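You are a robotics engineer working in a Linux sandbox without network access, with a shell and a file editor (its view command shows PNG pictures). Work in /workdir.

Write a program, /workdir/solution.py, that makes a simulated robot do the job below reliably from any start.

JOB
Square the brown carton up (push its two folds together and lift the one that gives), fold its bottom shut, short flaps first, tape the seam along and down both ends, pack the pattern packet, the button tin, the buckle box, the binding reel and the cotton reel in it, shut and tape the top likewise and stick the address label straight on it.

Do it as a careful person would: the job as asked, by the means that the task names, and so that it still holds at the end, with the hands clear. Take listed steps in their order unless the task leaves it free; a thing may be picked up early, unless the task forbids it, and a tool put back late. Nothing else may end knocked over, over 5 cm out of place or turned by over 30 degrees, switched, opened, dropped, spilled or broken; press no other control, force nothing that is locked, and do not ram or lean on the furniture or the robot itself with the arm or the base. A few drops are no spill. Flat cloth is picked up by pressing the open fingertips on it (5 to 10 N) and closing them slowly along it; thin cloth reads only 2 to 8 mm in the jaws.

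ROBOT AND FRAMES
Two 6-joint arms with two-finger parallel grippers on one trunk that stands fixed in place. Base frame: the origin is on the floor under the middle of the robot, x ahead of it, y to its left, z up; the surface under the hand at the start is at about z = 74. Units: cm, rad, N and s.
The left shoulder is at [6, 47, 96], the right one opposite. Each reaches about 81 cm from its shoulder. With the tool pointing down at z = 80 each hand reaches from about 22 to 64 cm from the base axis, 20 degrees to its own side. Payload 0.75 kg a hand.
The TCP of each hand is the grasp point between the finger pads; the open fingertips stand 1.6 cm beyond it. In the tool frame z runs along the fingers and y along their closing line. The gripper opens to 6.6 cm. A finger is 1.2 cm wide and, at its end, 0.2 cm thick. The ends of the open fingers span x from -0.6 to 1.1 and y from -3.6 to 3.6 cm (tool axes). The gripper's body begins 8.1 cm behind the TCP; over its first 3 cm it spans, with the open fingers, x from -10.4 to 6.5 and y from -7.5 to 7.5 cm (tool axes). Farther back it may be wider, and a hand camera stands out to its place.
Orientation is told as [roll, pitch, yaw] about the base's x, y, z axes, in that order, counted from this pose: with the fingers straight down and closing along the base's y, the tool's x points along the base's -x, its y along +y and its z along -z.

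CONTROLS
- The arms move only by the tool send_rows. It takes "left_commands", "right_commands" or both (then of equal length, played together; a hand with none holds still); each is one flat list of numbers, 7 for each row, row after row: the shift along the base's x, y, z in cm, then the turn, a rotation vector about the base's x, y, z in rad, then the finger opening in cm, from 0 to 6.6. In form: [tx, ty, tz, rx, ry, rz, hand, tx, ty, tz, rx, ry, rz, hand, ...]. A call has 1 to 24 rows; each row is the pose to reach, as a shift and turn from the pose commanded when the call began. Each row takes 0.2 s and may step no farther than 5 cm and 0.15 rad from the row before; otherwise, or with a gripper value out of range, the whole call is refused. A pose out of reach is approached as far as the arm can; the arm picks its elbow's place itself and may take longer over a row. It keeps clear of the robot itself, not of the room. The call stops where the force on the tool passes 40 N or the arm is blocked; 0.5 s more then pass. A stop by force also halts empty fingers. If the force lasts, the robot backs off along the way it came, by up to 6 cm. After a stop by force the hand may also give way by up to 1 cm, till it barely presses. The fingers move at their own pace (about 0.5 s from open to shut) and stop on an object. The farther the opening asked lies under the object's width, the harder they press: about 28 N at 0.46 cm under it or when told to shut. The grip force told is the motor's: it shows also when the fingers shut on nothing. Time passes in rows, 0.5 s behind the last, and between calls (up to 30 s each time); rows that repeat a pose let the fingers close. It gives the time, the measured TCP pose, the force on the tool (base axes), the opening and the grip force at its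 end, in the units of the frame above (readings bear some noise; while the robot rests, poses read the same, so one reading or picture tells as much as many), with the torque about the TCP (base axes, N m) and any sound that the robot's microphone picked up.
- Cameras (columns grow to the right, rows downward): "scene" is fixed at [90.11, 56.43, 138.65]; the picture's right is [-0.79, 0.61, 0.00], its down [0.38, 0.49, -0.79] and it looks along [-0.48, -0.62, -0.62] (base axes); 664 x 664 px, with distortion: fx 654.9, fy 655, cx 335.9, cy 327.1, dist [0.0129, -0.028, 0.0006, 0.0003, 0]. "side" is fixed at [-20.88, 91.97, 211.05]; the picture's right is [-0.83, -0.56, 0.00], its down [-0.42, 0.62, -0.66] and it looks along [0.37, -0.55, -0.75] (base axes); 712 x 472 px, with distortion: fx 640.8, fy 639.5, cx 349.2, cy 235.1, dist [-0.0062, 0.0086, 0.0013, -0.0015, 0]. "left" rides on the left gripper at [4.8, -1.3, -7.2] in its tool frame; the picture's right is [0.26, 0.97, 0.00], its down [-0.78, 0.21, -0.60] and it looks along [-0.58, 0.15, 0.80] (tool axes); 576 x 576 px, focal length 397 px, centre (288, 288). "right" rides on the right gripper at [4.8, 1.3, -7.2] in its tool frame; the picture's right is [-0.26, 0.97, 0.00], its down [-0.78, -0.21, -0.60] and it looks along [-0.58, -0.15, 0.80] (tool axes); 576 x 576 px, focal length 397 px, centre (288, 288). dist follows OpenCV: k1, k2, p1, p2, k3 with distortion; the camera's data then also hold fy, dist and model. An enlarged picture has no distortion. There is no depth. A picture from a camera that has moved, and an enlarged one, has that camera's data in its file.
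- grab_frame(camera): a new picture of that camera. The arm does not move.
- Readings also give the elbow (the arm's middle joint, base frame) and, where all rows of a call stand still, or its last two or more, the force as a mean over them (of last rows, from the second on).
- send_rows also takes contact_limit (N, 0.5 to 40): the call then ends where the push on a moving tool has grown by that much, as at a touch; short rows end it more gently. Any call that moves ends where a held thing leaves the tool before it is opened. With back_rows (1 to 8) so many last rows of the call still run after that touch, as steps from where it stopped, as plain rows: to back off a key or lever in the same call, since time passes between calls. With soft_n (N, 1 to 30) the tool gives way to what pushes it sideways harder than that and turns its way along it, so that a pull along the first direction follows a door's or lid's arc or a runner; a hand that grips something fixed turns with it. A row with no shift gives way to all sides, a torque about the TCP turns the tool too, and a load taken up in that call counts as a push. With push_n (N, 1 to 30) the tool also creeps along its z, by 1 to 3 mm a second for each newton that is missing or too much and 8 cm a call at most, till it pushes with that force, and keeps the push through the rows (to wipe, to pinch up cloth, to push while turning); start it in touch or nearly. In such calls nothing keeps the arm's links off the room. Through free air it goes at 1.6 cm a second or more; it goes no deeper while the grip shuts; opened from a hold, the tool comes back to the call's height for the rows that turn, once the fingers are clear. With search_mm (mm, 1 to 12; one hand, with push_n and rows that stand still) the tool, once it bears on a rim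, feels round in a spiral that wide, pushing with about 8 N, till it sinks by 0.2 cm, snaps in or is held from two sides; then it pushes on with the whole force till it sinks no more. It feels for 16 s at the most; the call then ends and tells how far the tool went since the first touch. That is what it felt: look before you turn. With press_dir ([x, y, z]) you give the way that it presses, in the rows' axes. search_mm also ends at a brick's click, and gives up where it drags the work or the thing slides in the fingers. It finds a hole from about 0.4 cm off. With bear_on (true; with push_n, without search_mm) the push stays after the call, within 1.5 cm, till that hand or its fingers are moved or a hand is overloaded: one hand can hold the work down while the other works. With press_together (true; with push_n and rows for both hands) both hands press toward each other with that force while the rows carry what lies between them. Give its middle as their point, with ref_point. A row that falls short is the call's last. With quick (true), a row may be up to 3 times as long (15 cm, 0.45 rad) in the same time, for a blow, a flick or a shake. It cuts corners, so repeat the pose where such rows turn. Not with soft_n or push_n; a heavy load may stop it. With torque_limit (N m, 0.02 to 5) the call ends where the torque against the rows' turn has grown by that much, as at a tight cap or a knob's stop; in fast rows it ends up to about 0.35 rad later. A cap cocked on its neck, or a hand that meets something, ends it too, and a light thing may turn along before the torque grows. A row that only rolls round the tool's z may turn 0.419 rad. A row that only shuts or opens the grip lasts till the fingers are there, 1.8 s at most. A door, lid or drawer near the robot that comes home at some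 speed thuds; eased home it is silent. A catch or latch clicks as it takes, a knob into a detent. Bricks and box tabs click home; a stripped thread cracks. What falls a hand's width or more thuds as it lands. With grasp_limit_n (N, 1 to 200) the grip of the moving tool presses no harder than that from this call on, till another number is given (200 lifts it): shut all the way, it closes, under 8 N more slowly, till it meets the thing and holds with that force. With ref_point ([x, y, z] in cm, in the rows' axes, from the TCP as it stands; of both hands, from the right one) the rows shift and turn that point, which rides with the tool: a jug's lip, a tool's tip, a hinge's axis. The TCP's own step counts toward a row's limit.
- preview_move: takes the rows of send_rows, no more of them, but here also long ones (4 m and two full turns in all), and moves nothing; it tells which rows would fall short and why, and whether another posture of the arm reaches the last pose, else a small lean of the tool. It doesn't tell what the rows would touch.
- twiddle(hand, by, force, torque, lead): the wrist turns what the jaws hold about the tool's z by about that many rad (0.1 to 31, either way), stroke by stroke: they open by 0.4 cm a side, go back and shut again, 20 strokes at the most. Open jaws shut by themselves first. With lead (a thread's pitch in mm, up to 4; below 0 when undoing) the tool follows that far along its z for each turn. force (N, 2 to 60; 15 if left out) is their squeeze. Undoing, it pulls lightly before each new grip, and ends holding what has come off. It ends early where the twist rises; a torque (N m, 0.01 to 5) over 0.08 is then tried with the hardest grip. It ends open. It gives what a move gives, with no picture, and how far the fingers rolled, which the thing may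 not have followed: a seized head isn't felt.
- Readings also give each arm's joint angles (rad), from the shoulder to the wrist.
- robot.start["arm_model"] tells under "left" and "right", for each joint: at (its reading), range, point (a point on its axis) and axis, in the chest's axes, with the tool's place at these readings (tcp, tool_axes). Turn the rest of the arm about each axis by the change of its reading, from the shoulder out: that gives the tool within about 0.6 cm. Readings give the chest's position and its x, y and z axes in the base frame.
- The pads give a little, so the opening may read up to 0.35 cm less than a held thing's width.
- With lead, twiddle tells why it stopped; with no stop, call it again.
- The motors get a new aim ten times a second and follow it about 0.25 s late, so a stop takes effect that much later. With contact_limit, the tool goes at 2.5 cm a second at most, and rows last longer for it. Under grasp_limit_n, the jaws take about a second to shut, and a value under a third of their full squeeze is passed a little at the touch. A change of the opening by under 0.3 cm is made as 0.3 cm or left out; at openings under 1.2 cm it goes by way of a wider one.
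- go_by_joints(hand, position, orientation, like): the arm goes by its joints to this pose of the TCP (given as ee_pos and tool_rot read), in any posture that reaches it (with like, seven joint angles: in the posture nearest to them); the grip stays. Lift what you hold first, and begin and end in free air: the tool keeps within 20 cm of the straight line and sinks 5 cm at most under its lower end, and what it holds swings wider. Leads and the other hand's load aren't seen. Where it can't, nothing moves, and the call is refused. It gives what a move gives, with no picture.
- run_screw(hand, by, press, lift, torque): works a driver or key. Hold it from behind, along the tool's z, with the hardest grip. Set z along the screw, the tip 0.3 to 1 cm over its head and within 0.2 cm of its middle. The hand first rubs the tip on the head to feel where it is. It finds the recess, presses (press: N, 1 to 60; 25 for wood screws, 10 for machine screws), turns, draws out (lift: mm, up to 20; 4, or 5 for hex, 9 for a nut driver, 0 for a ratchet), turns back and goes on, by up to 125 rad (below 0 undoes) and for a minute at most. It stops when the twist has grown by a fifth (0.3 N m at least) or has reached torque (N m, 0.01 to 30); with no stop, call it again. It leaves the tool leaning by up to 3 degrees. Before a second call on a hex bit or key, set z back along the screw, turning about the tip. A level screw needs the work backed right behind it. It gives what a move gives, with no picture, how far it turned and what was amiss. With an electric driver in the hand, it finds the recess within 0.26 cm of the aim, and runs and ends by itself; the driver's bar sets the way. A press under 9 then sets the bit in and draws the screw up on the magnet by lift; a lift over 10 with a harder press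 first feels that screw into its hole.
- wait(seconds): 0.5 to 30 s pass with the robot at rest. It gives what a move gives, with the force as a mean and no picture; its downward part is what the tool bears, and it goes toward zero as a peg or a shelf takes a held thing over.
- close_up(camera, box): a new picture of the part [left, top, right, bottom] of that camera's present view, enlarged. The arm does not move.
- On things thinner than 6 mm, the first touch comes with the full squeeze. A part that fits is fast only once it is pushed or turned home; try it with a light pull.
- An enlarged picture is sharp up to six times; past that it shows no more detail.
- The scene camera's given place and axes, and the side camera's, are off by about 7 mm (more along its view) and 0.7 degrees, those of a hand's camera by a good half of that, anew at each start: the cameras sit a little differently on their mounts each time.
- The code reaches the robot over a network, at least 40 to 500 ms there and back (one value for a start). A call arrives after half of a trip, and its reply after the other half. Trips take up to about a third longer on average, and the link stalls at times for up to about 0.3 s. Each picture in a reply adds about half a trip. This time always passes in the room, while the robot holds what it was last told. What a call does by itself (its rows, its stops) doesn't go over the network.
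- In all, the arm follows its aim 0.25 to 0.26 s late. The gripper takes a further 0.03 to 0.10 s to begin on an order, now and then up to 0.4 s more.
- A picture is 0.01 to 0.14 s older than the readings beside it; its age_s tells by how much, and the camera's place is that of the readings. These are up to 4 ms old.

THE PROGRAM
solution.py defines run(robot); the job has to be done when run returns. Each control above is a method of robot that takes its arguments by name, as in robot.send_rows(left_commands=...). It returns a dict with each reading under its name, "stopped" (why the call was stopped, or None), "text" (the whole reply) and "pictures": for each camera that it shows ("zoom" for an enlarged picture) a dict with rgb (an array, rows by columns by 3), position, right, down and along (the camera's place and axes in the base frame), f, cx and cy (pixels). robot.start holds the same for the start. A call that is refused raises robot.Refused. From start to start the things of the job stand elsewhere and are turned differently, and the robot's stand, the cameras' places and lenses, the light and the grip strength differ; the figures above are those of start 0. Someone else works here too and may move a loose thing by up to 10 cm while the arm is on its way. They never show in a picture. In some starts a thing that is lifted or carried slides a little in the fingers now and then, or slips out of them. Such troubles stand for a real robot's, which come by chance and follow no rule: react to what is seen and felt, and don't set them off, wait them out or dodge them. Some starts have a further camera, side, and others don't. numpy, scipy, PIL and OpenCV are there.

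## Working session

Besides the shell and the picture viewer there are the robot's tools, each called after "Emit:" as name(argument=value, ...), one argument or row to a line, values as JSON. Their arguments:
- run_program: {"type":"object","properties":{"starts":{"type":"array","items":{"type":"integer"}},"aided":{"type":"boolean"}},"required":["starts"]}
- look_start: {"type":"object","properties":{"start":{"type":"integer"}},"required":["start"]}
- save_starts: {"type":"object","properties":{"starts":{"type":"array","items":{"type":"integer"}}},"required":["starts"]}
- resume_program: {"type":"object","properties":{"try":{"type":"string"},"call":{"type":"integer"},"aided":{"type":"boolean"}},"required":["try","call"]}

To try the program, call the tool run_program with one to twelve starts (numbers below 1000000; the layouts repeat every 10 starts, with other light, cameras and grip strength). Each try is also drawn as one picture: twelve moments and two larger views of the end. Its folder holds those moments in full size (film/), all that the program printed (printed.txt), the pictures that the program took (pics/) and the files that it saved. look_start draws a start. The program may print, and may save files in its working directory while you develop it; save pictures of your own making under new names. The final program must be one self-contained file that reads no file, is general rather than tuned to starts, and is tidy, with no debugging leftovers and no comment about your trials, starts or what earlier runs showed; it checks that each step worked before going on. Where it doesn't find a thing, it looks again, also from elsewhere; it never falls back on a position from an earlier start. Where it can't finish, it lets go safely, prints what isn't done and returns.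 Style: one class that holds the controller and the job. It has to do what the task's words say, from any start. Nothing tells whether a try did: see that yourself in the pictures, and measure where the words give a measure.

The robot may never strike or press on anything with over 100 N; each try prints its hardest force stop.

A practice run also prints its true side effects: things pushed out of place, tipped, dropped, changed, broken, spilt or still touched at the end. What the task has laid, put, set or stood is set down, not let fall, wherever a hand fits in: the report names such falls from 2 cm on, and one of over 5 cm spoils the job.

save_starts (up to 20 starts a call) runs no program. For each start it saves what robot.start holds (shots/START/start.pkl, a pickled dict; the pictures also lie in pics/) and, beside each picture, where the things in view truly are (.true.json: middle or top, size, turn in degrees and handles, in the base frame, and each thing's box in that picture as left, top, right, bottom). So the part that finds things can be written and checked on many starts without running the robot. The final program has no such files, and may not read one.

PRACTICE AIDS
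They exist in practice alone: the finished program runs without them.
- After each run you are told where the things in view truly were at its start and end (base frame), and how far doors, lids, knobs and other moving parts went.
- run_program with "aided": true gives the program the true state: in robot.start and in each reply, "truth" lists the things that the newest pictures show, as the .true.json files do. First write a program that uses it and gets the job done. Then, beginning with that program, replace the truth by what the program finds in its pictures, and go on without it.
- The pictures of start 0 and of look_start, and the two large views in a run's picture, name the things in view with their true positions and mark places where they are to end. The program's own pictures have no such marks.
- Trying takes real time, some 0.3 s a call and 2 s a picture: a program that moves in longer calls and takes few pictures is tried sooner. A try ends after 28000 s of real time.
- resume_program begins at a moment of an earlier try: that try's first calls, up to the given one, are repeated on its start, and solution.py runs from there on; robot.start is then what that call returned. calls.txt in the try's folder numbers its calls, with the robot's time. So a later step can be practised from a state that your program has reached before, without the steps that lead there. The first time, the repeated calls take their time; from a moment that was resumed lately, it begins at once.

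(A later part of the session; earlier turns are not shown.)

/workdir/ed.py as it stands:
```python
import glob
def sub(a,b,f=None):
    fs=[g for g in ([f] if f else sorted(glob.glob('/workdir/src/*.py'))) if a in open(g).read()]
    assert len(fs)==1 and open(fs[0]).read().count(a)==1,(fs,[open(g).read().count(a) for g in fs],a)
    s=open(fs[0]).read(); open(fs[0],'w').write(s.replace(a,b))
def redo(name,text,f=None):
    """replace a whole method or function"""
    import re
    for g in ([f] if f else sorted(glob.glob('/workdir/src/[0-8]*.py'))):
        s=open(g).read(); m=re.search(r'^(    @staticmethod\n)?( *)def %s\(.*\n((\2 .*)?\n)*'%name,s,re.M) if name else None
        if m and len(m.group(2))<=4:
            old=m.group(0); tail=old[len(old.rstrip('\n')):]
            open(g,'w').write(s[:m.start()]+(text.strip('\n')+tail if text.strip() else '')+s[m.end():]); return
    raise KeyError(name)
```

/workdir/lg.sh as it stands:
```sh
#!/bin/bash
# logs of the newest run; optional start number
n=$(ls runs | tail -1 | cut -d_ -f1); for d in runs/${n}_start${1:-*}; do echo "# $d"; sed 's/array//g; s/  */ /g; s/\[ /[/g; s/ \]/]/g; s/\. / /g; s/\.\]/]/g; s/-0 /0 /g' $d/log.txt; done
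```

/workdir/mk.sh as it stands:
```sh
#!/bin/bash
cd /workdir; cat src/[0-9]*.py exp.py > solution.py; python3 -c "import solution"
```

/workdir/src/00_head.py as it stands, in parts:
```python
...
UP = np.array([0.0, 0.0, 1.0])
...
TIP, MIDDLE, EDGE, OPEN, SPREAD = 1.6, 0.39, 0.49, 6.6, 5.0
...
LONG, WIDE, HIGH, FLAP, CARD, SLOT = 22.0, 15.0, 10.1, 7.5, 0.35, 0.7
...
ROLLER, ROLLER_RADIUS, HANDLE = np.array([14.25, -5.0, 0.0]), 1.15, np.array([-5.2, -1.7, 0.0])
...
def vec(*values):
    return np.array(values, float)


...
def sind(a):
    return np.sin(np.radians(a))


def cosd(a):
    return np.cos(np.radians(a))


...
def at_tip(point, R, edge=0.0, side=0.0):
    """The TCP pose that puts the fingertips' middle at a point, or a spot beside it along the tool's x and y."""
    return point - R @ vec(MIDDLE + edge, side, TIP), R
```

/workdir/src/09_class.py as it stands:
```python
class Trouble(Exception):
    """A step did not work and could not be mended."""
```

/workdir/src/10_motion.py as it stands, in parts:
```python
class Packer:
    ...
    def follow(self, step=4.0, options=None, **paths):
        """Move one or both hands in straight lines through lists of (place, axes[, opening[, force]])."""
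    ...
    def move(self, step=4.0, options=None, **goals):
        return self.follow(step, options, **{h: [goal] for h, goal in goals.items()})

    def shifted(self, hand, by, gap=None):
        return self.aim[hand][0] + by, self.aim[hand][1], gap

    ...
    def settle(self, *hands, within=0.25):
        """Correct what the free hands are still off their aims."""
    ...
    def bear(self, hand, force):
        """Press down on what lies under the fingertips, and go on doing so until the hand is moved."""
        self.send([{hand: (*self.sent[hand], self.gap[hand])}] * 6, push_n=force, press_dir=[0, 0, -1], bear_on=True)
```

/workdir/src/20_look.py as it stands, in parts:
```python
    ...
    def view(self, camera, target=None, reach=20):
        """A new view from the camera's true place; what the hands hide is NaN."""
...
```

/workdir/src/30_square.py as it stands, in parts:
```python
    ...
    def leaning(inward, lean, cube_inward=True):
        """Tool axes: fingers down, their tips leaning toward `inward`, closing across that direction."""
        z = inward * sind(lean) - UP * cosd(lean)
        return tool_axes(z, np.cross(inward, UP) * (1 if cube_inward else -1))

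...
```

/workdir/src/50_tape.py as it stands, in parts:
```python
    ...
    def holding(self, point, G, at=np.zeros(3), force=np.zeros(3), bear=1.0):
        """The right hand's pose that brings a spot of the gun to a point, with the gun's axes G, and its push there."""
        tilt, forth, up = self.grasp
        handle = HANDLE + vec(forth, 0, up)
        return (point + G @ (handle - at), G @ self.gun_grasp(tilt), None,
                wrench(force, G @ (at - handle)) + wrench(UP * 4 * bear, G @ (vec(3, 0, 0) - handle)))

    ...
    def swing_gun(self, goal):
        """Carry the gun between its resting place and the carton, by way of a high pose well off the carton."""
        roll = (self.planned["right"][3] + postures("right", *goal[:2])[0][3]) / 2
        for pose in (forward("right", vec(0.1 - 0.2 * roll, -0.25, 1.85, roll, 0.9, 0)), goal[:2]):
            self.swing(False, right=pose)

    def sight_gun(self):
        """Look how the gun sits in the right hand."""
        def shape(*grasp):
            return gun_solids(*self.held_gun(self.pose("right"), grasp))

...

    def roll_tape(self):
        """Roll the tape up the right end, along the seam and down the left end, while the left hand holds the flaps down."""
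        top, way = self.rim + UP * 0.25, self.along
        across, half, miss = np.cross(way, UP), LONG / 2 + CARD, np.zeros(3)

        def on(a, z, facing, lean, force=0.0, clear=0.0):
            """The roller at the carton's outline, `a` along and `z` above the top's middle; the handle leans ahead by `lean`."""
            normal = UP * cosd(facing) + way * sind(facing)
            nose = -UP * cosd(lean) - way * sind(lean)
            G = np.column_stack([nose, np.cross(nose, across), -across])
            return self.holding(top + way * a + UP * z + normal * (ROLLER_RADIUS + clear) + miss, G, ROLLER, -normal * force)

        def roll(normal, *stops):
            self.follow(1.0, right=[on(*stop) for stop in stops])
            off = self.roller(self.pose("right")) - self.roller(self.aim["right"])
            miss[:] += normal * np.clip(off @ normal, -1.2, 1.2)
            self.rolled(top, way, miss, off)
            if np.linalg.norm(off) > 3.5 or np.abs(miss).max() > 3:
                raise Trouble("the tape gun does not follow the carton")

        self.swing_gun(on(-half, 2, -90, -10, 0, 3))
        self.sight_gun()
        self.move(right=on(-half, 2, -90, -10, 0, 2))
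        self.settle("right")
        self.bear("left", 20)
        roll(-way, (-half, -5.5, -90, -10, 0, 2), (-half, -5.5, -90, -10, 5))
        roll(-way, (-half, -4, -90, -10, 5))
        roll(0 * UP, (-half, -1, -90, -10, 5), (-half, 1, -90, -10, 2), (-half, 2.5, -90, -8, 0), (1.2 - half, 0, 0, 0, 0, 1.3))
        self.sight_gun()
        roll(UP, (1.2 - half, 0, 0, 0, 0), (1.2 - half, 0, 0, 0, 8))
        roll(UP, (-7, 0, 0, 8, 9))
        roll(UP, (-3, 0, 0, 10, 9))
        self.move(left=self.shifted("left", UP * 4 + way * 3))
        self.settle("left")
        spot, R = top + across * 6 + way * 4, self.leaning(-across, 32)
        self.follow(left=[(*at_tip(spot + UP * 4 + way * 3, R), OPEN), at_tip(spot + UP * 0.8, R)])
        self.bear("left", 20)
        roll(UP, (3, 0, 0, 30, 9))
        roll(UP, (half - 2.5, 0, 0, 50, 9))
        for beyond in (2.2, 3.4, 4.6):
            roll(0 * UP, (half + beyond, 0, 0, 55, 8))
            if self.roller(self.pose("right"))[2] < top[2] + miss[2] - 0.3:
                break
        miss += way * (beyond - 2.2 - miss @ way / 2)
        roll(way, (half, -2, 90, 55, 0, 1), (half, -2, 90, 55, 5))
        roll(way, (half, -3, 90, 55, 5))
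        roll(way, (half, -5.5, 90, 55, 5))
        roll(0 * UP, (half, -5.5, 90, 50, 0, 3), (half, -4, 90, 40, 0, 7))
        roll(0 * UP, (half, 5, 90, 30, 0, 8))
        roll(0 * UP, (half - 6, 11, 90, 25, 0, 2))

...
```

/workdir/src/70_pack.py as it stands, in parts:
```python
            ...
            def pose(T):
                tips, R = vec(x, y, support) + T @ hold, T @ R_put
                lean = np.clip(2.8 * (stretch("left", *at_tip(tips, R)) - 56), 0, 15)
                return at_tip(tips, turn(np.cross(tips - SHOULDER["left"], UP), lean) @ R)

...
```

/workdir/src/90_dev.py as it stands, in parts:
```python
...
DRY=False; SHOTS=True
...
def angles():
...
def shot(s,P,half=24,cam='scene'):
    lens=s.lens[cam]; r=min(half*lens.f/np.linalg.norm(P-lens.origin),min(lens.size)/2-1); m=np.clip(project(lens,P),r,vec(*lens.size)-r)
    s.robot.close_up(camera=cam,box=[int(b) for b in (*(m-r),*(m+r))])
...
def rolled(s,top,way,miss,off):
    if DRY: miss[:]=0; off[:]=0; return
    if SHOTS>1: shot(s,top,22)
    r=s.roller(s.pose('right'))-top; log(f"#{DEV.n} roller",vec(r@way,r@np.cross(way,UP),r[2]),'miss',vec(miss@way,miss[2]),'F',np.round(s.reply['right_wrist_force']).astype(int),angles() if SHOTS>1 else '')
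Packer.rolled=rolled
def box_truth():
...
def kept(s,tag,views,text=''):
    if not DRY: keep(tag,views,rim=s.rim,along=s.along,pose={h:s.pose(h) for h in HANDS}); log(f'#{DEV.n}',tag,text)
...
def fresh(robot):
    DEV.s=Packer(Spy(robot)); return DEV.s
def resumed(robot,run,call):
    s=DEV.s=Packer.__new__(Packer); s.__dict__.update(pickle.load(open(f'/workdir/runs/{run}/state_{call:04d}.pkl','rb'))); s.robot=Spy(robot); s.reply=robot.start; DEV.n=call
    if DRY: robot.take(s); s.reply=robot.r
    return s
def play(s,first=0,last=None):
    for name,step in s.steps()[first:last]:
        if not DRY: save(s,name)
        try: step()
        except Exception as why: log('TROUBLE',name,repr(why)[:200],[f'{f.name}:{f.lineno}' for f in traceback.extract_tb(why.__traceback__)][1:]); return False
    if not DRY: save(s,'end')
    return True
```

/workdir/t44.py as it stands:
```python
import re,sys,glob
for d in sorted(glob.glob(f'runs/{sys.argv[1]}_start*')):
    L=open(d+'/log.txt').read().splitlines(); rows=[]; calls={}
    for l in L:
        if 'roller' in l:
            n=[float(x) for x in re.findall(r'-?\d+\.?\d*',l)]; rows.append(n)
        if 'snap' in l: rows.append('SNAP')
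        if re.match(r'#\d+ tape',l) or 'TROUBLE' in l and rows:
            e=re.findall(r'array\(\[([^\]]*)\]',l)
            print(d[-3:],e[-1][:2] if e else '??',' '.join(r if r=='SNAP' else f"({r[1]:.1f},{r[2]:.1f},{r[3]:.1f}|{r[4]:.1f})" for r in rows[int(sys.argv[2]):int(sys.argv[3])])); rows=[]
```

View /workdir/v/m.png

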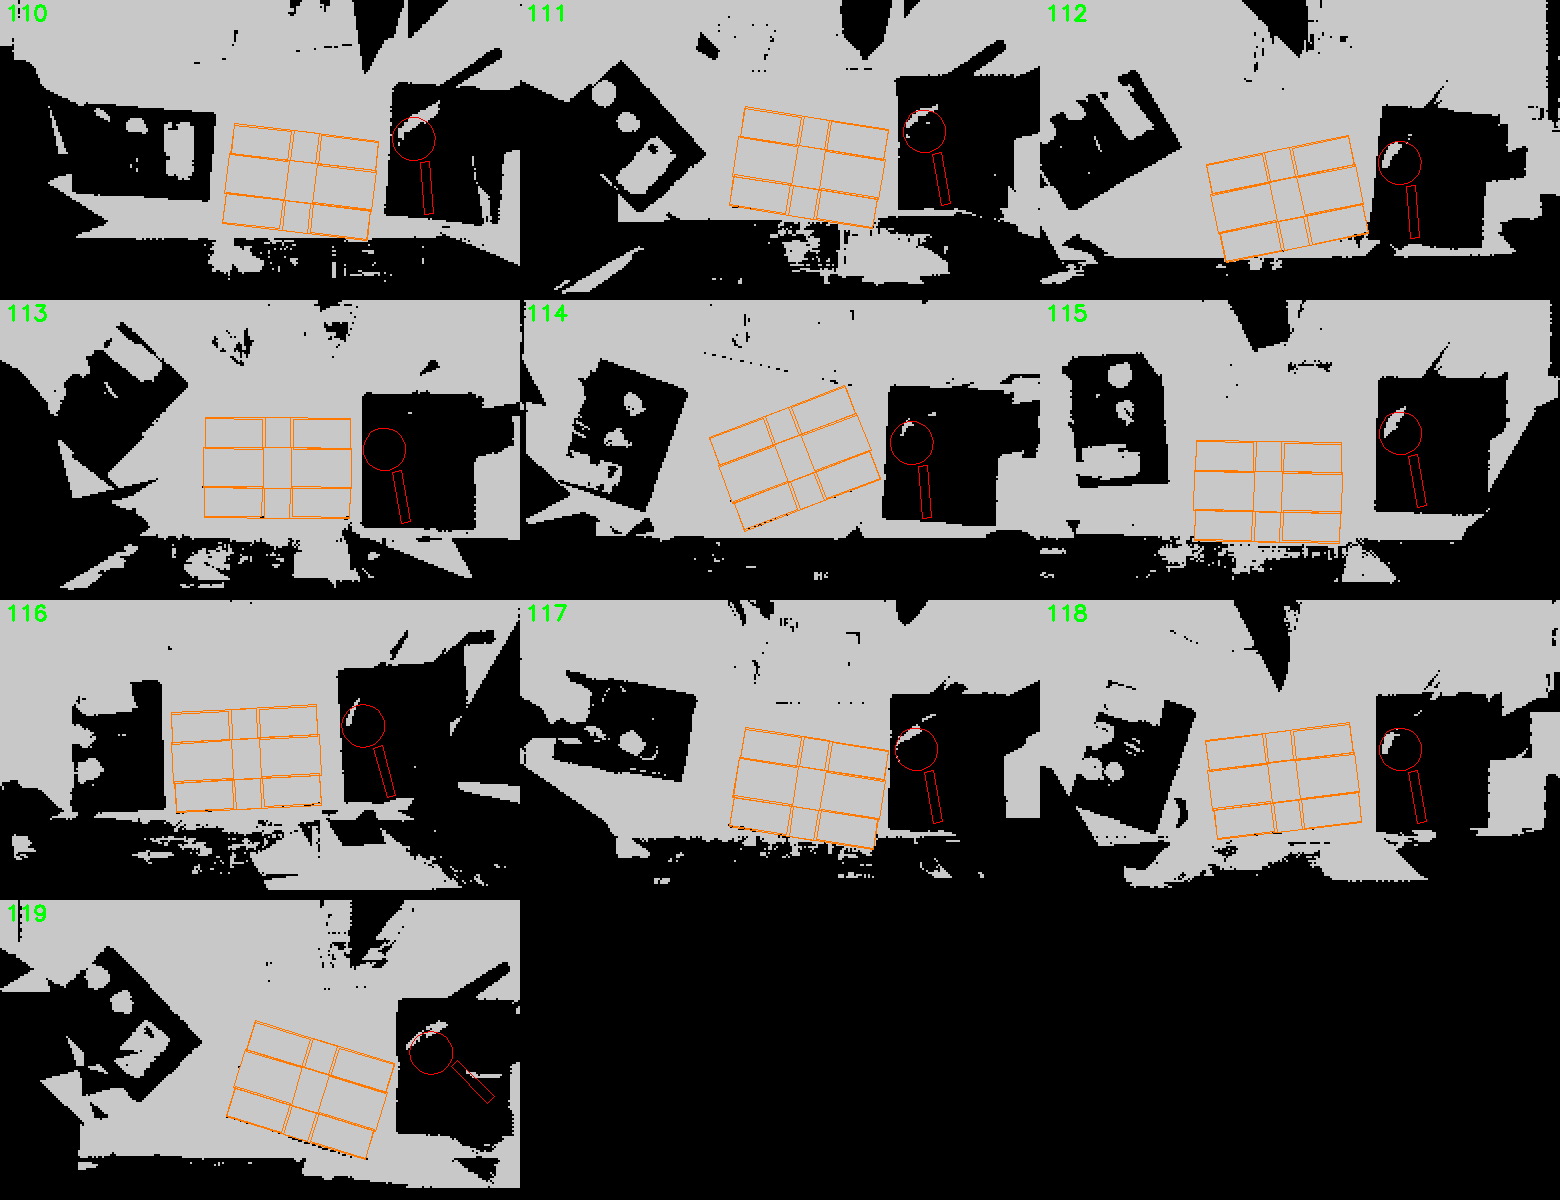

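```bash
cd /workdir; python3 t44.py 065 0 6 | cut -c1-200; echo; python3 t44.py 065 6 -2 | cut -c1-230; ./lg.sh 116 | tail -22 | cut -c1-200; ./lg.sh 115 | awk '/== .*tape the bottom/{p=1} /== .*turn the/{p=0} p' | cut -c1-200
```

```text
110 6, (-12.2,0.4,-4.9|0.3) (-11.9,0.1,-3.5|0.6) (-9.7,0.1,2.6|0.6) (-9.9,0.4,1.3|0.6) (-7.2,0.4,1.3|0.6) (-3.3,0.4,1.3|0.6)
110 6, (-12.2,0.5,-5.7|0.3) (-12.1,0.5,-3.9|0.4) (-9.9,-0.0,1.7|0.4) (-10.3,0.7,1.6|0.4) (-8.1,0.4,1.6|0.4) (-4.1,0.4,1.6|0.4)
111 1, (-12.3,0.1,-5.0|0.2) (-12.1,0.1,-3.7|0.4) (-9.8,0.0,2.6|0.4) (-10.2,-0.3,0.4|0.4) (-7.4,0.2,0.3|0.4) (-3.4,0.4,0.3|0.4)
111 11 (-12.2,0.2,-5.2|0.3) (-11.9,0.1,-3.8|0.6) (-9.4,-0.0,2.5|0.6) (-9.9,0.3,1.1|0.6) (-7.2,0.3,1.2|0.6) (-3.1,0.3,1.2|0.6)
112 6, (-12.2,0.1,-5.1|0.3) (-11.8,-0.2,-3.8|0.7) (-9.4,-0.1,2.6|0.7) (-9.5,-0.4,0.7|0.7) (-7.2,0.2,0.5|0.7) (-3.3,0.2,0.6|0.7)
113 11 (-11.9,0.1,-5.6|0.6) (-11.2,-0.0,-4.1|1.3) (-8.9,-0.1,2.2|1.3) (-9.1,0.2,1.1|1.3) (-6.7,0.2,1.1|1.3) (-2.7,0.3,1.1|1.3)
113 0, (-11.8,0.3,-5.3|0.7) (-11.0,0.3,-4.1|1.5) (-8.3,0.2,2.2|1.5) (-8.7,0.2,1.1|1.5) (-6.3,0.5,1.0|1.5) (-2.3,0.6,1.2|1.5)
115 0, (-12.0,0.2,-6.2|0.5) (-11.5,-0.0,-4.7|1.0) (-9.3,-0.1,1.6|1.0) (-9.8,0.5,1.4|1.0) (-7.4,0.5,1.4|1.0) (-3.4,0.5,1.4|1.0)
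115 0, (-11.9,0.4,-5.2|0.6) (-11.4,0.2,-3.9|1.1) (-9.0,0.1,2.5|1.1) (-9.3,0.5,1.6|1.1) (-6.8,0.4,1.5|1.1) (-2.9,0.3,1.4|1.1)
116 ?? (-11.7,0.4,-6.1|0.8) (-10.9,0.1,-4.7|1.6) (-8.4,0.0,1.6|1.6) (-8.6,0.8,1.3|1.6) (-6.6,0.8,1.3|1.6) (-2.6,0.8,1.3|1.6)
117 10 (-12.1,0.2,-5.2|0.4) (-11.9,0.0,-3.5|0.6) (-9.7,0.0,2.7|0.6) (-10.0,-0.6,0.5|0.6) (-7.1,0.1,0.2|0.6) (-3.4,0.2,0.0|0.6)
118 12 (-12.1,0.2,-5.4|0.4) (-11.8,0.1,-3.8|0.7) (-9.3,0.1,2.5|0.7) (-9.7,0.5,1.7|0.7) (-7.2,0.2,1.6|0.7) (-3.4,0.3,1.5|0.7)
119 0, (-11.7,0.2,-6.0|0.8) (-10.9,0.2,-4.5|1.6) (-8.3,0.1,1.8|1.6) (-8.8,0.4,1.1|1.6) (-6.4,0.4,1.0|1.6) (-2.6,0.6,1.0|1.6)
119 11 (-11.6,0.5,-5.1|0.9) (-10.7,-0.1,-4.0|1.8) (-8.2,0.0,2.6|1.8) (-8.5,0.0,1.4|1.8) (-6.0,0.1,1.2|1.8) (-2.1,0.2,1.1|1.8)

110 6, (3.3,-0.2,1.1|0.6) (9.1,0.1,0.7|0.6) (14.7,-0.6,-1.4|0.6) (12.0,0.1,-1.9|-0.5) (11.7,0.1,-3.0|-0.8) (11.5,0.2,-5.7|-1.0) (18.3,0.5,-4.0|-1.0) SNAP
110 6, (2.8,0.1,1.0|0.4) (8.7,-0.4,-0.0|0.4) (14.7,-0.6,-2.6|0.4) (11.8,-0.3,-3.6|-0.7) (11.5,-0.1,-4.6|-1.0) (11.2,-0.0,-7.1|-1.3) (18.1,0.2,-5.5|-1.3) SNAP
111 1, (2.6,-0.0,0.5|0.4) (8.9,-0.0,0.1|0.4) (14.7,-0.6,-2.2|0.4) (11.1,0.1,-2.5|-1.0) (10.9,0.0,-3.3|-1.6) (10.6,-0.0,-6.0|-1.9) SNAP (17.4,0.2,-4.4|-1.9)
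111 11 (2.9,-0.0,1.2|0.6) (9.1,-0.2,0.6|0.6) (14.6,-0.9,-1.6|0.6) (11.7,0.0,-2.1|-0.8) (11.3,-0.0,-3.1|-1.2) (11.1,-0.0,-5.7|-1.4) (18.1,0.2,-4.2|-1.4) SNAP
112 6, (2.9,-0.1,0.5|0.7) (9.2,-0.3,0.1|0.7) (15.0,-0.8,-2.1|0.7) (11.4,-0.1,-2.7|-0.9) (11.0,-0.1,-3.7|-1.5) (10.5,0.0,-6.1|-2.0) (17.4,-0.1,-4.8|-2.0) SNAP
113 11 (3.8,-0.2,0.6|1.3) (9.9,0.0,-0.0|1.3) (15.6,-0.6,-2.5|1.3) (11.3,0.1,-3.2|-0.5) (10.9,-0.0,-4.1|-1.6) (10.5,-0.0,-6.8|-2.0) (17.6,0.2,-5.2|-2.0) SNAP
113 0, (4.2,-0.1,0.7|1.5) (10.2,-0.2,-0.1|1.5) (15.8,-0.6,-2.6|1.5) (11.1,-0.1,-3.2|-0.5) (11.0,-0.0,-4.2|-1.5) (10.2,-0.1,-6.8|-2.3) (17.4,0.4,-5.1|-2.3) SNAP
115 0, (3.3,0.1,0.4|1.0) (9.0,0.0,-0.4|1.0) (15.0,-0.7,-3.5|1.0) (11.2,-0.0,-4.0|-0.7) (10.8,-0.1,-5.0|-1.7) (10.5,-0.0,-7.7|-2.0) SNAP (17.0,0.1,-6.1|-2.0)
115 0, (3.5,-0.1,1.0|1.1) (9.8,-0.4,0.1|1.1) (15.4,-0.7,-2.3|1.1) (11.3,0.1,-2.8|-0.6) (10.8,-0.0,-3.7|-1.7) (10.6,-0.1,-6.5|-1.9) (17.3,0.2,-4.9|-1.9) SNAP
116 ?? SNAP (3.8,0.1,0.3|1.6)
117 10 (3.1,0.2,0.2|0.6) (9.1,-0.3,-0.3|0.6) (14.7,-0.7,-2.3|0.6) (11.4,-0.1,-2.8|-0.9) (10.9,-0.2,-3.9|-1.6) (10.3,-0.1,-6.5|-2.2) (17.1,0.2,-4.9|-2.2) SNAP
118 12 (3.1,-0.0,1.2|0.7) (9.4,-0.1,0.6|0.7) (14.9,-0.6,-1.6|0.7) (12.0,-0.0,-2.4|-0.5) (11.7,0.1,-3.3|-0.8) (11.4,-0.1,-5.9|-1.1) (18.4,0.3,-4.2|-1.1) SNAP
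119 0, (4.3,0.1,0.1|1.6) (9.9,0.2,-0.8|1.6) (16.0,-0.7,-3.7|1.6) (11.0,0.0,-4.1|-0.4) (10.9,0.0,-5.1|-1.6) (10.4,-0.2,-8.0|-2.1) SNAP (17.5,0.3,-6.2|-2.1)
119 11 (4.4,-0.1,0.7|1.8) (10.7,-0.4,-0.2|1.8) (16.1,-0.9,-2.3|1.8) (11.6,-0.2,-2.9|-0.3) (11.1,-0.2,-3.8|-1.4) (10.8,-0.1,-6.6|-1.7) (17.9,0.2,-4.8|-1.7) SNAP
#211 near 0.5 le[-0.1 0.2 -0.6]F[-1 3 1] re[0.4 -0.1 0.1]F[4 1 20] th=87 B[f90 b47 l90 r90] C[38.5 -6 86.6] y151
#213 off le[0 -0.1 0.2]F[2 -8 -1] re[0.4 0 0.2]F[3 0 19] th=87 B[f90 b25 l90 r90] T[f2] C[38.5 -5.9 86.6] y151
#216 far90 le[-0.1 -0.2 0.2]F[-1 -2 21] re[0.5 -0.1 0.1]F[1 -2 24] th=87 B[f90 b90 l90 r90] C[38.5 -6 86.6] y151
#219 held le[-0.7 -0.8 -0.1]F[-5 8 21] re[0.2 -0.1 -0.2]F[9 6 2] th=87 B[f90 b90 l90 r90] C[38.1 -6.7 86.6] y151
== #219 tape the bottom t364 real879
#221 fit [37.7 -5.7 149.6 92.3 90 90 89.4 90] v2 0.04 L56 err[-0.4 1 0 -1.3 -0.3] th=87 B[f90 b90 l90 r90] C[38.1 -6.7 86.6] y151
#225 fit [50.6 -28 15.7 78] v3 0.04 L62 gun err[-0.4 0.8 0.2] tilt 0/0 yaw 14.0
#229 gun gap 2.17 q [0.4 0.5 2.3 -2.9 0.4 -0.1]
#233 fit [55.6 0.1 -0.3] v3 0.04 L55 gun err[-0.4 0.5 0] tilt 8/9 yaw 15.0
#238 fit [52.8 -1 -0.8] v3 0.11 L35 gun err[0 -0.4 0.1] tilt 86/88 yaw 162.0
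#242 roller [-11.7 0.4 -6.1] miss [0.8 0] F [19 3 0] 
#243 roller [-10.9 0.1 -4.7] miss [1.6 0] F [4 -3 -9] 
#244 roller [-8.4 0 1.6] miss [1.6 0] F [14 8 3] 
#247 fit [49 -0.7 0.2] v3 0.13 L27 gun err[-0.3 -0.5 -0.3] tilt 87/92 yaw 11.0
#248 roller [-8.6 0.8 1.3] miss [1.6 0.2] F [1 1 9] 
#249 roller [-6.6 0.8 1.3] miss [1.6 0.2] F [6 2 14] 
#250 roller [-2.6 0.8 1.3] miss [1.6 0.1] F [5 3 12] 
 !! #254 roll:1210 heard:snap
#254 roller [3.8 0.1 0.3] miss [1.6 -0.8] F [0 -8 2] 
#255 roller [10 0.2 -0.7] miss [1.6 -1.8] F [3 -10 4] 
#256 roller [16.1 -0.5 -4] miss [1.6 -1.8] F [3 -14 -6] 
TROUBLE tape the bottom Trouble('the tape gun does not follow the carton') ['tape:1274', 'roll_tape:1237', 'roll:1215']
== #141 tape the bottom t237 real566
#143 fit [37.6 -6.9 153.6 94.1 90 90 90 90] v2 0.01 L44 err[-0.6 -0.1 0 -1.6 1.6] th=88 B[f90 b90 l90 r90] C[38.1 -6.8 86.6] y155
#147 fit [47.9 -26.7 10.9 78] v3 0.06 L75 gun err[-0.7 0.1 0.2] tilt 0/0 yaw 9.0
#151 gun gap 2.19 q [0.6 0.5 2.4 -2.6 0.5 -0.2]
#155 fit [51.8 -0.2 0.1] v3 0.09 L45 gun err[-0.5 -0.1 -0.3] tilt 12/11 yaw 11.0
#160 fit [50.7 -1 -0.8] v3 0.09 L28 gun err[0.2 -0.4 0.5] tilt 88/90 yaw 157.0
#164 roller [-12 0.2 -6.2] miss [0.5 0] F [18 4 -2] 
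#165 roller [-11.5 0 -4.7] miss [1 0] F [6 -3 -9] 
#166 roller [-9.3 -0.1 1.6] miss [1 0] F [14 8 3] 
#169 fit [51.2 -0.2 -0.9] v3 0.12 L28 gun err[-0.5 -0.6 0.6] tilt 91/92 yaw 29.0
#170 roller [-9.8 0.5 1.4] miss [1 0.3] F [-4 -4 8] 
#171 roller [-7.4 0.5 1.4] miss [1 0.2] F [7 3 13] 
#172 roller [-3.4 0.5 1.4] miss [1 0.2] F [6 3 13] 
#176 roller [3.3 0.1 0.4] miss [1 -0.7] F [2 0 7] 
#177 roller [9 0 -0.4] miss [1 -1.5] F [2 -8 5] 
#178 roller [15 -0.7 -3.5] miss [1 -1.5] F [4 -11 -4] 
#179 roller [11.2 0 -4] miss [-0.7 -1.5] F [-5 14 -5] 
#180 roller [10.8 -0.1 -5] miss [-1.7 -1.5] F [-6 13 -4] 
#181 roller [10.5 0 -7.7] miss [-2 -1.5] F [-7 3 0] 
 !! #182 roll:1210 heard:snap
#182 roller [17 0.1 -6.1] miss [-2 -1.5] F [-1 1 -8] 
#183 roller [18 0 2.8] miss [-2 -1.5] F [0 2 -8] 
#184 roller [6 -0.2 8.8] miss [-2 -1.5] F [0 0 -9] 
 MOVED #185 brown carton [34.7 -13.9 86.6] [35 -12.9 86.6] near19
#192 fit [49.8 -0.5 -0.6] v3 0.16 L31 gun err[-0.5 0.2 0.6] tilt 12/11 yaw 7.0
#196 gun down le[-0.1 -0.3 0.2]F[4 0 1] re[0.6 -0.1 0.5]F[-4 -3 13] th=87 B[f90 r90] C[38.5 -6 86.6] y155
#202 fit [38.1 -6.2 154.2 94.1 90 90 90 90] v2 0.00 L63 
#210 tape [([2, 3, 3]), ([9, 9, 9, 9, 9, 8, 8, 9, 8, 8, 9, 8, 9, 9, 9, 9, 9]), ([0, 0, 0])]
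```

```bash
cd /workdir; python3 - <<'E'
import cv2,numpy as np
ims=[cv2.imread(f'runs/065_start116/fit_{n:04d}.jpg') for n in (221,238,247)]
w=max(i.shape[1] for i in ims)
cv2.imwrite('v/m.png',np.vstack([np.pad(i,((0,0),(0,w-i.shape[1]),(0,0))) for i in ims]))
E
```

```text
(no output)
```

View /workdir/v/m.png

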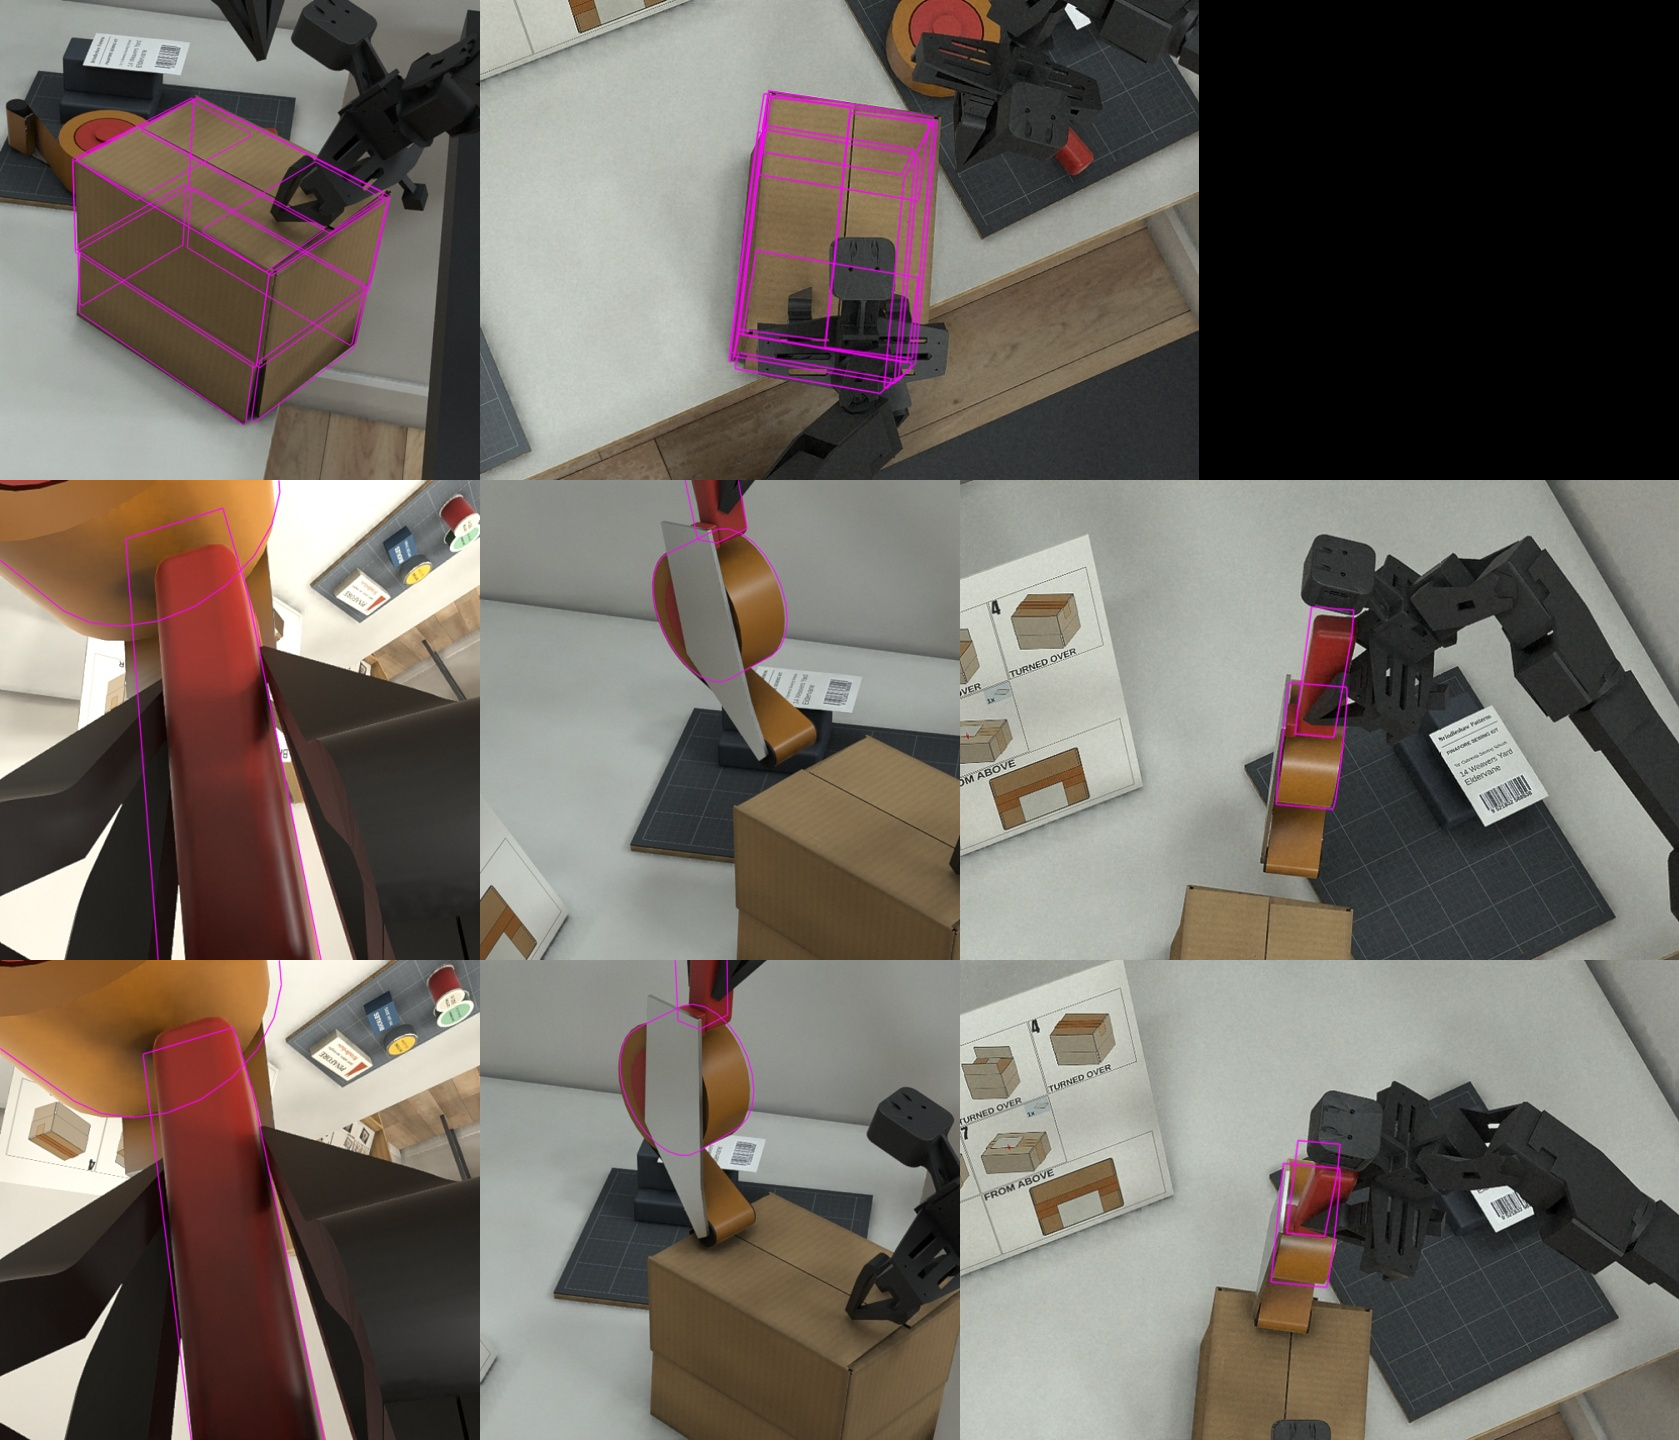

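```bash
cd /workdir; export PYTHONPATH=/workdir:$PYTHONPATH; cat dry.py | head -70; cat fake.py | head -90
```

```text
# python3 dry.py [starts] [v]erbose [r]ender [q]uiet about hands
import solution as m,fake,sys,numpy as np
from vis import flat_from_truth
from solution import vec,heading,azimuth,UP,turn,block,disc
m.DRY=True; P=m.Packer; O=dict(P.__dict__); R='r' in sys.argv; CARD=(150,122,90)
def install(S,f):
    c,al,T=flat_from_truth(S%10); w=c+al*7.5; L=T['address label']
    gun=vec(*(vec(*L['centre'])+m.turn(UP,L['yaw']+91)@vec(-2.7,13,0))[:2],L['yaw']+100); P.T=T
    f.things={'carton':[(p,CARD) for p in m.lying(w[0],w[1],azimuth(al))],'gun':list(zip(m.resting_gun(*gun),[(160,108,55),(165,65,60)]))}
    f.things['board']=[(block(vec(*T['button tin']['centre'][:2],74.45),np.eye(3),(34,34,0.9)),(78,82,87))] if 0 else []
    def dr(s,fold,left,by): O['drag'](s,fold,left,by); s.rim=s.rim+left*by*0.83
    def locate(s,shape,g,*a,**k):
        f.things['carton']=[(p,CARD) for p in shape(*g[0])]; return O['locate'](s,shape,g,*a,**k) if R else vec(*g[0])
    P.drag=dr; P.locate=locate
    if not R:
        def calibrate(s): s.park(*m.HANDS); s.rim=vec(w[0],w[1],74); s.along=al; s.free=np.ones(m.GRID.shape[:2],bool)
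        P.calibrate=calibrate
    try: import drymore; drymore.install(m,f,T,gun,O,R)
    except ImportError: pass
for S in [int(a) for a in sys.argv[1:] if a.isdigit()] or range(10):
    print('start',S); f=fake.Fake(S,m,'v' in sys.argv); install(S,f); f.near=1.5 if 'q' in sys.argv else 4.5
    m.run(f)
    print('  calls',f.n,'time',round(f.t),*[l for l in open('log.txt') if 'TROUBLE' in l][-1:])
# kinematic stand-in for the robot: reports reach, joint margins and wrist singularity for each call
import numpy as np, pickle, json, glob, sys
from scipy.spatial.transform import Rotation
from scipy.spatial import cKDTree
def _box(x,y,z): return np.array(np.meshgrid(*[np.linspace(a,b,max(2,int((b-a)/0.9))) for a,b in (x,y,z)])).reshape(3,-1).T
HP=np.vstack([_box((-1,1),(-3.6,3.6),(-3,1.6)),_box((-2,2),(-4.5,4.5),(-8,-3)),_box((-2.8,2.8),(-7.5,7.5),(-12,-8.1)),_box((2,6.5),(-2.3,2.3),(-9,-6.5)),_box((-10.4,-3),(-2.2,2.2),(-14,-10)),_box((-3.5,3.5),(-3.5,3.5),(-23,-12))])
HT=cKDTree(HP)
def apart(a,b): return HT.query((b[0]+HP[::3]@b[1].T-a[0])@a[1])[0].min() if np.linalg.norm(a[0]-b[0])<35 else 20
class Fake:
    class Refused(Exception): pass
    def __init__(s,S,mod,verbose=False,start=None):
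        s.m=mod; s.v=verbose; s.start=start or pickle.load(open(f'/workdir/shots/{S}/start.pkl','rb')); s.r=dict(s.start); s.n=0; s.t=0
        T={}
        for f in glob.glob(f'/workdir/shots/{S}/pics/*.true.json'):
            for t in json.load(open(f))['things']: T[t['name']]=t
        s.start['truth']=s.r['truth']=list(T.values())
        s.q={h:np.delete(np.array(s.r[h+'_joint angles']),2) for h in mod.HANDS}; s.c={h:mod.forward(h,s.q[h]) for h in s.q}; s.trace=[]
    def send_rows(s,**k):
        m=s.m; s.n+=1; bad=''; n=0; tr={}
        for h in m.HANDS:
            if h+'_commands' not in k: continue
            rows=np.array(k[h+'_commands']).reshape(-1,7); n=len(rows); p0,R0=s.c[h]; W=[];Q=[];J=[]; pp,RR=p0,R0; tr[h]=[]
            for r in rows:
                p,R=p0+r[:3],m.rotation(r[3:6])@R0
                assert np.linalg.norm(p-pp)<5 and np.linalg.norm(m.rotvec(R@RR.T))<0.15; pp,RR=p,R
                q=m.nearest_posture(h,p,R,s.q[h]); J.append(np.abs(q-s.q[h]).max()); s.q[h]=q; W.append(m.stretch(h,p,R)); Q.append(q); tr[h].append((p,R,r[6]))
            s.c[h]=(p,R); Q=np.array(Q); rm=min(m.room(q) for q in Q); sg=np.abs(Q[:,4]).min()
            if s.v or max(W)>59.7 or rm<0.05 or sg<0.3 or max(J)>0.45: bad+=f' {h[0]}: w{max(W):.1f} room{rm:.2f} q4 {sg:.2f} jump{max(J):.2f} q={np.round(q,2).tolist()}'
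            s.r[h+'_ee_pos']=list(p); s.r[h+'_tool_rot']=list(Rotation.from_matrix(R@np.diag([-1.,1,-1])).as_euler('xyz')); s.r[h+'_joint angles']=list(np.insert(q,2,0)); s.r[h+'_finger_gap']=r[6] or s.held.get(h,0)
        d=min(apart(*[tr[h][i] if h in tr else s.c[h] for h in m.HANDS]) for i in range(n))
        if d<s.near: bad+=f' HANDS {d:.1f} apart'
        s.trace.append(tr); s.t+=n*0.2+0.8; s.r['time']=s.t; s.r['stopped']=None; s.r['text']=''
        if bad:
            f=sys._getframe()
            while f.f_code.co_name in('send_rows','send','drive','follow','move','swing','settle','grip','both','call','park'): f=f.f_back
            print(f'  call {s.n} {f.f_code.co_name}:{f.f_lineno}',bad)
        return dict(s.r)
    def go_by_joints(s,hand,position,orientation,like):
        m=s.m; R=Rotation.from_euler('xyz',orientation).as_matrix()@np.diag([-1.,1,-1]); p=np.array(position); q=s.q[hand]=m.nearest_posture(hand,p,R,np.delete(like,2)); s.c[hand]=(p,R)
        s.r[hand+'_joint angles']=list(np.insert(q,2,0)); s.r[hand+'_ee_pos']=list(p); s.r[hand+'_tool_rot']=list(orientation); s.n+=1; s.t+=3; return dict(s.r)
    def grab_frame_(s): pass
    def close_up(s,**k): return dict(s.r)
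    def grab_frame(s,**k): return dict(s.r,pictures=s.start['pictures'])
    def wait(s,**k): return dict(s.r)
def take(s,p): s.c=dict(p.sent); s.q=dict(p.planned); s.r.update({h+'_joint angles':list(np.insert(p.planned[h]-p.offset[h],2,0)) for h in s.q})
Fake.take=take
# crude renderer: s.things = {name: [(solid, colour)]}
import cv2
def render(s,cam,box=None):
    m=s.m; pic={k:v for k,v in s.start['pictures'][cam].items() if k not in('dist','fy','model')}; H,W=pic['rgb'].shape[:2]; L=m.DEV.s.lens[cam]
    v=m.SimpleNamespace(origin=L.origin,axes=L.axes,f=L.f,centre=L.centre); extra=[]
    if cam in m.HANDS:
        p,R=m.forward(cam,s.q[cam]); v.origin,v.axes=p+R@v.origin,R@v.axes; extra=[(p+f@R.T,(30,30,30)) for f in m.fingers(s.r[cam+'_finger_gap'],7)]
    if box is not None:
        k=min(W/(box[2]-box[0]),H/(box[3]-box[1])); v.f=v.f*k; v.centre=(v.centre-(np.array(box[:2])+box[2:])/2)*k+(W/2,H/2)
    im=np.full((H,W,3),200,np.uint8); cast=np.exp([m.DEV.s.white[cam][0],0,-m.DEV.s.white[cam][1]])
    for solid,col in sorted(sum(s.things.values(),[]),key=lambda x:x[0][:,2].max())+extra:
        if ((solid-v.origin)@v.axes[:,2]).min()>1: cv2.fillConvexPoly(im,cv2.convexHull((np.clip(m.project(v,solid),-1e4,1e4)*8-4).round().astype(np.int32)),col,8,3)
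    pic.update(rgb=np.clip(im*cast,0,255).astype(np.uint8),f=v.f,cx=v.centre[0],cy=v.centre[1],position=v.origin,right=v.axes[:,0],down=v.axes[:,1],along=v.axes[:,2]); return pic
Fake.grab_frame=lambda s,camera: dict(pictures={camera:render(s,camera)},text='')
Fake.close_up=lambda s,camera,box: dict(pictures={'zoom':render(s,camera,box)},text='')
```

```bash
cd /workdir; export PYTHONPATH=/workdir:$PYTHONPATH; cp -r src old/src065b 2>/dev/null; cat > /tmp/e.py <<'E'
from ed import *
redo('roll_tape','''
    def roll_tape(self):
        """Roll the tape up the right end, along the seam and down the left end, while the left hand holds the flaps down."""
        top, way = self.rim + UP * 0.25, self.along
        across, half, miss = np.cross(way, UP), LONG / 2 + CARD, np.zeros(3)

        def on(a, z, facing, lean, force=0.0, clear=0.0):
            """The roller at the carton's outline, `a` along and `z` above the top's middle; the handle leans ahead by `lean`."""
            normal = UP * cosd(facing) + way * sind(facing)
            nose = -UP * cosd(lean) - way * sind(lean)
            G = np.column_stack([nose, np.cross(nose, across), -across])
            return self.holding(top + way * a + UP * z + normal * (ROLLER_RADIUS + clear) + miss, G, ROLLER, -normal * force)

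        def roll(*stops):
            """Pass the stops, and make up for what the gun gives in the grip as it swings about the handle."""
            self.follow(1.0, right=[on(*stop) for stop in stops])
            _, _, facing, _, force, *_ = stops[-1]
            normal, roller = UP * cosd(facing) + way * sind(facing), self.roller(self.pose("right"))
            off = roller - self.roller(self.aim["right"])
            lag = off @ normal * (force > 0)
            miss[:] += (normal - UP * 0.8 * (facing > 0)) * np.clip(1.2 * lag, -1.4, 1.4) - across * ((roller - top) @ across) / 2
            self.rolled(top, way, miss, off)
            if np.linalg.norm(off) > 4 or np.abs(miss).max() > 4:
                raise Trouble("the tape gun does not follow the carton")
            return lag

        def press(stop):
            for _ in range(4):
                if roll(stop) > -0.45:
                    break

        self.swing_gun(on(-half, 2, -90, -10, 0, 3))
        self.sight_gun()
        self.move(right=on(-half, 2, -90, -10, 0, 2))
        self.settle("right")
        self.bear("left", 20)
        roll((-half, -5.2, -90, -10, 0, 2), (-half, -5.2, -90, -10, 0, 0.5))
        press((-half, -5.2, -90, -10, 5))
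        roll((-half, -3.5, -90, -10, 5))
        roll((-half, -1, -90, -10, 5))
        roll((-half, 1, -90, -10, 2), (-half, 2.5, -90, -8, 0))
        miss -= way * (miss @ way) * 0.7
        roll((1.2 - half, 0, 0, 0, 0, 1.3))
        self.sight_gun()
        roll((1.2 - half, 0, 0, 0, 0), (1.2 - half, 0, 0, 0, 8))
        roll((-7, 0, 0, 8, 9))
        roll((-3, 0, 0, 10, 9))
        level = miss[2]
        self.move(left=self.shifted("left", UP * 4 + way * 3))
        self.settle("left")
        spot, R = top + across * 6 + way * 4, self.leaning(-across, 32)
        self.follow(left=[(*at_tip(spot + UP * 4 + way * 3, R), OPEN), at_tip(spot + UP * 0.8, R)])
        self.bear("left", 20)
        roll((3, 0, 0, 30, 9))
        roll((half - 2.5, 0, 0, 50, 9))
        for beyond in (2.2, 3.4, 4.6):
            roll((half + beyond, 0, 0, 55, 6), (half + beyond, 0, 0, 55, 0))
            if self.roller(self.pose("right"))[2] < top[2] + level + 0.5:
                break
        miss += UP * (level - miss[2]) + way * (beyond - 2.2)
        roll((half, -1.3, 90, 55, 0, 1))
        press((half, -1.3, 90, 55, 5))
        roll((half, -3, 90, 55, 5))
        roll((half, -5.2, 90, 55, 5))
        roll((half, -5.2, 90, 50, 0, 3), (half, -4, 90, 40, 0, 7))
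        miss[:] = 0
        roll((half, 5, 90, 30, 0, 7))
        roll((half - 6, 11, 90, 25, 0, 2))
''')
sub('''    if SHOTS>1: shot(s,top,22)
''','''    if SHOTS>1: shot(s,top,22)
    if SHOTS>2 and s.roller(s.pose('right'))@way-top@way<-2: s.kept('left',[s.view('left')])
''')
sub("""'miss',vec(miss@way,miss[2]),'F',np.round(s.reply['right_wrist_force']).astype(int),angles() if SHOTS>1 else '')""","""'miss',vec(miss@way,miss@np.cross(way,UP),miss[2]),'F',np.round(s.reply['right_wrist_force']).astype(int),str(s.reply.get('heard',''))[:60])""")
E
python3 /tmp/e.py; cat > exp.py <<'E'
def run(robot):
    global SHOTS; SHOTS=3
    run,call=('065_start116',219) if robot.start['time']>300 else ('065_start115',141)
    s=resumed(robot,run,call); play(s,3,4)
E
./mk.sh; cp exp.py /tmp/exp_keep.py; cat > exp.py <<'E'
def run(robot):
    s=fresh(robot); play(s)
E
./mk.sh; python3 dry.py 5 6 q | tail -20; cp /tmp/exp_keep.py exp.py; ./mk.sh
```

```text
start 5
  call 132 spread:1356  HANDS 1.5 apart
  call 289 label:1485  r: w48.7 room0.36 q4 0.46 jump0.46 q=[1.39, 0.6, 1.47, 1.99, -1.47, 0.64]
  calls 303 time 652
start 6
  call 136 spread:1356  HANDS 1.5 apart
  call 292 label:1485  r: w48.8 room0.36 q4 0.44 jump0.47 q=[1.39, 0.6, 1.47, 1.99, -1.47, 0.64]
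  calls 306 time 659
```

```bash
cd /workdir; export PYTHONPATH=/workdir:$PYTHONPATH; cat > /tmp/e.py <<'E'
from ed import *
sub('''            roll((half + beyond, 0, 0, 55, 6), (half + beyond, 0, 0, 55, 0))
            if self.roller(self.pose("right"))[2] < top[2] + level + 0.5:
                break
''','''            if roll((half + beyond, 0, 0, 55, 8)) < -1.45:
                break
''')
sub("if DRY: miss[:]=0; off[:]=0; return","if DRY: miss[:]=0; off[:]=0; return")
E
python3 /tmp/e.py; ./mk.sh
```

```text
(no output)
```

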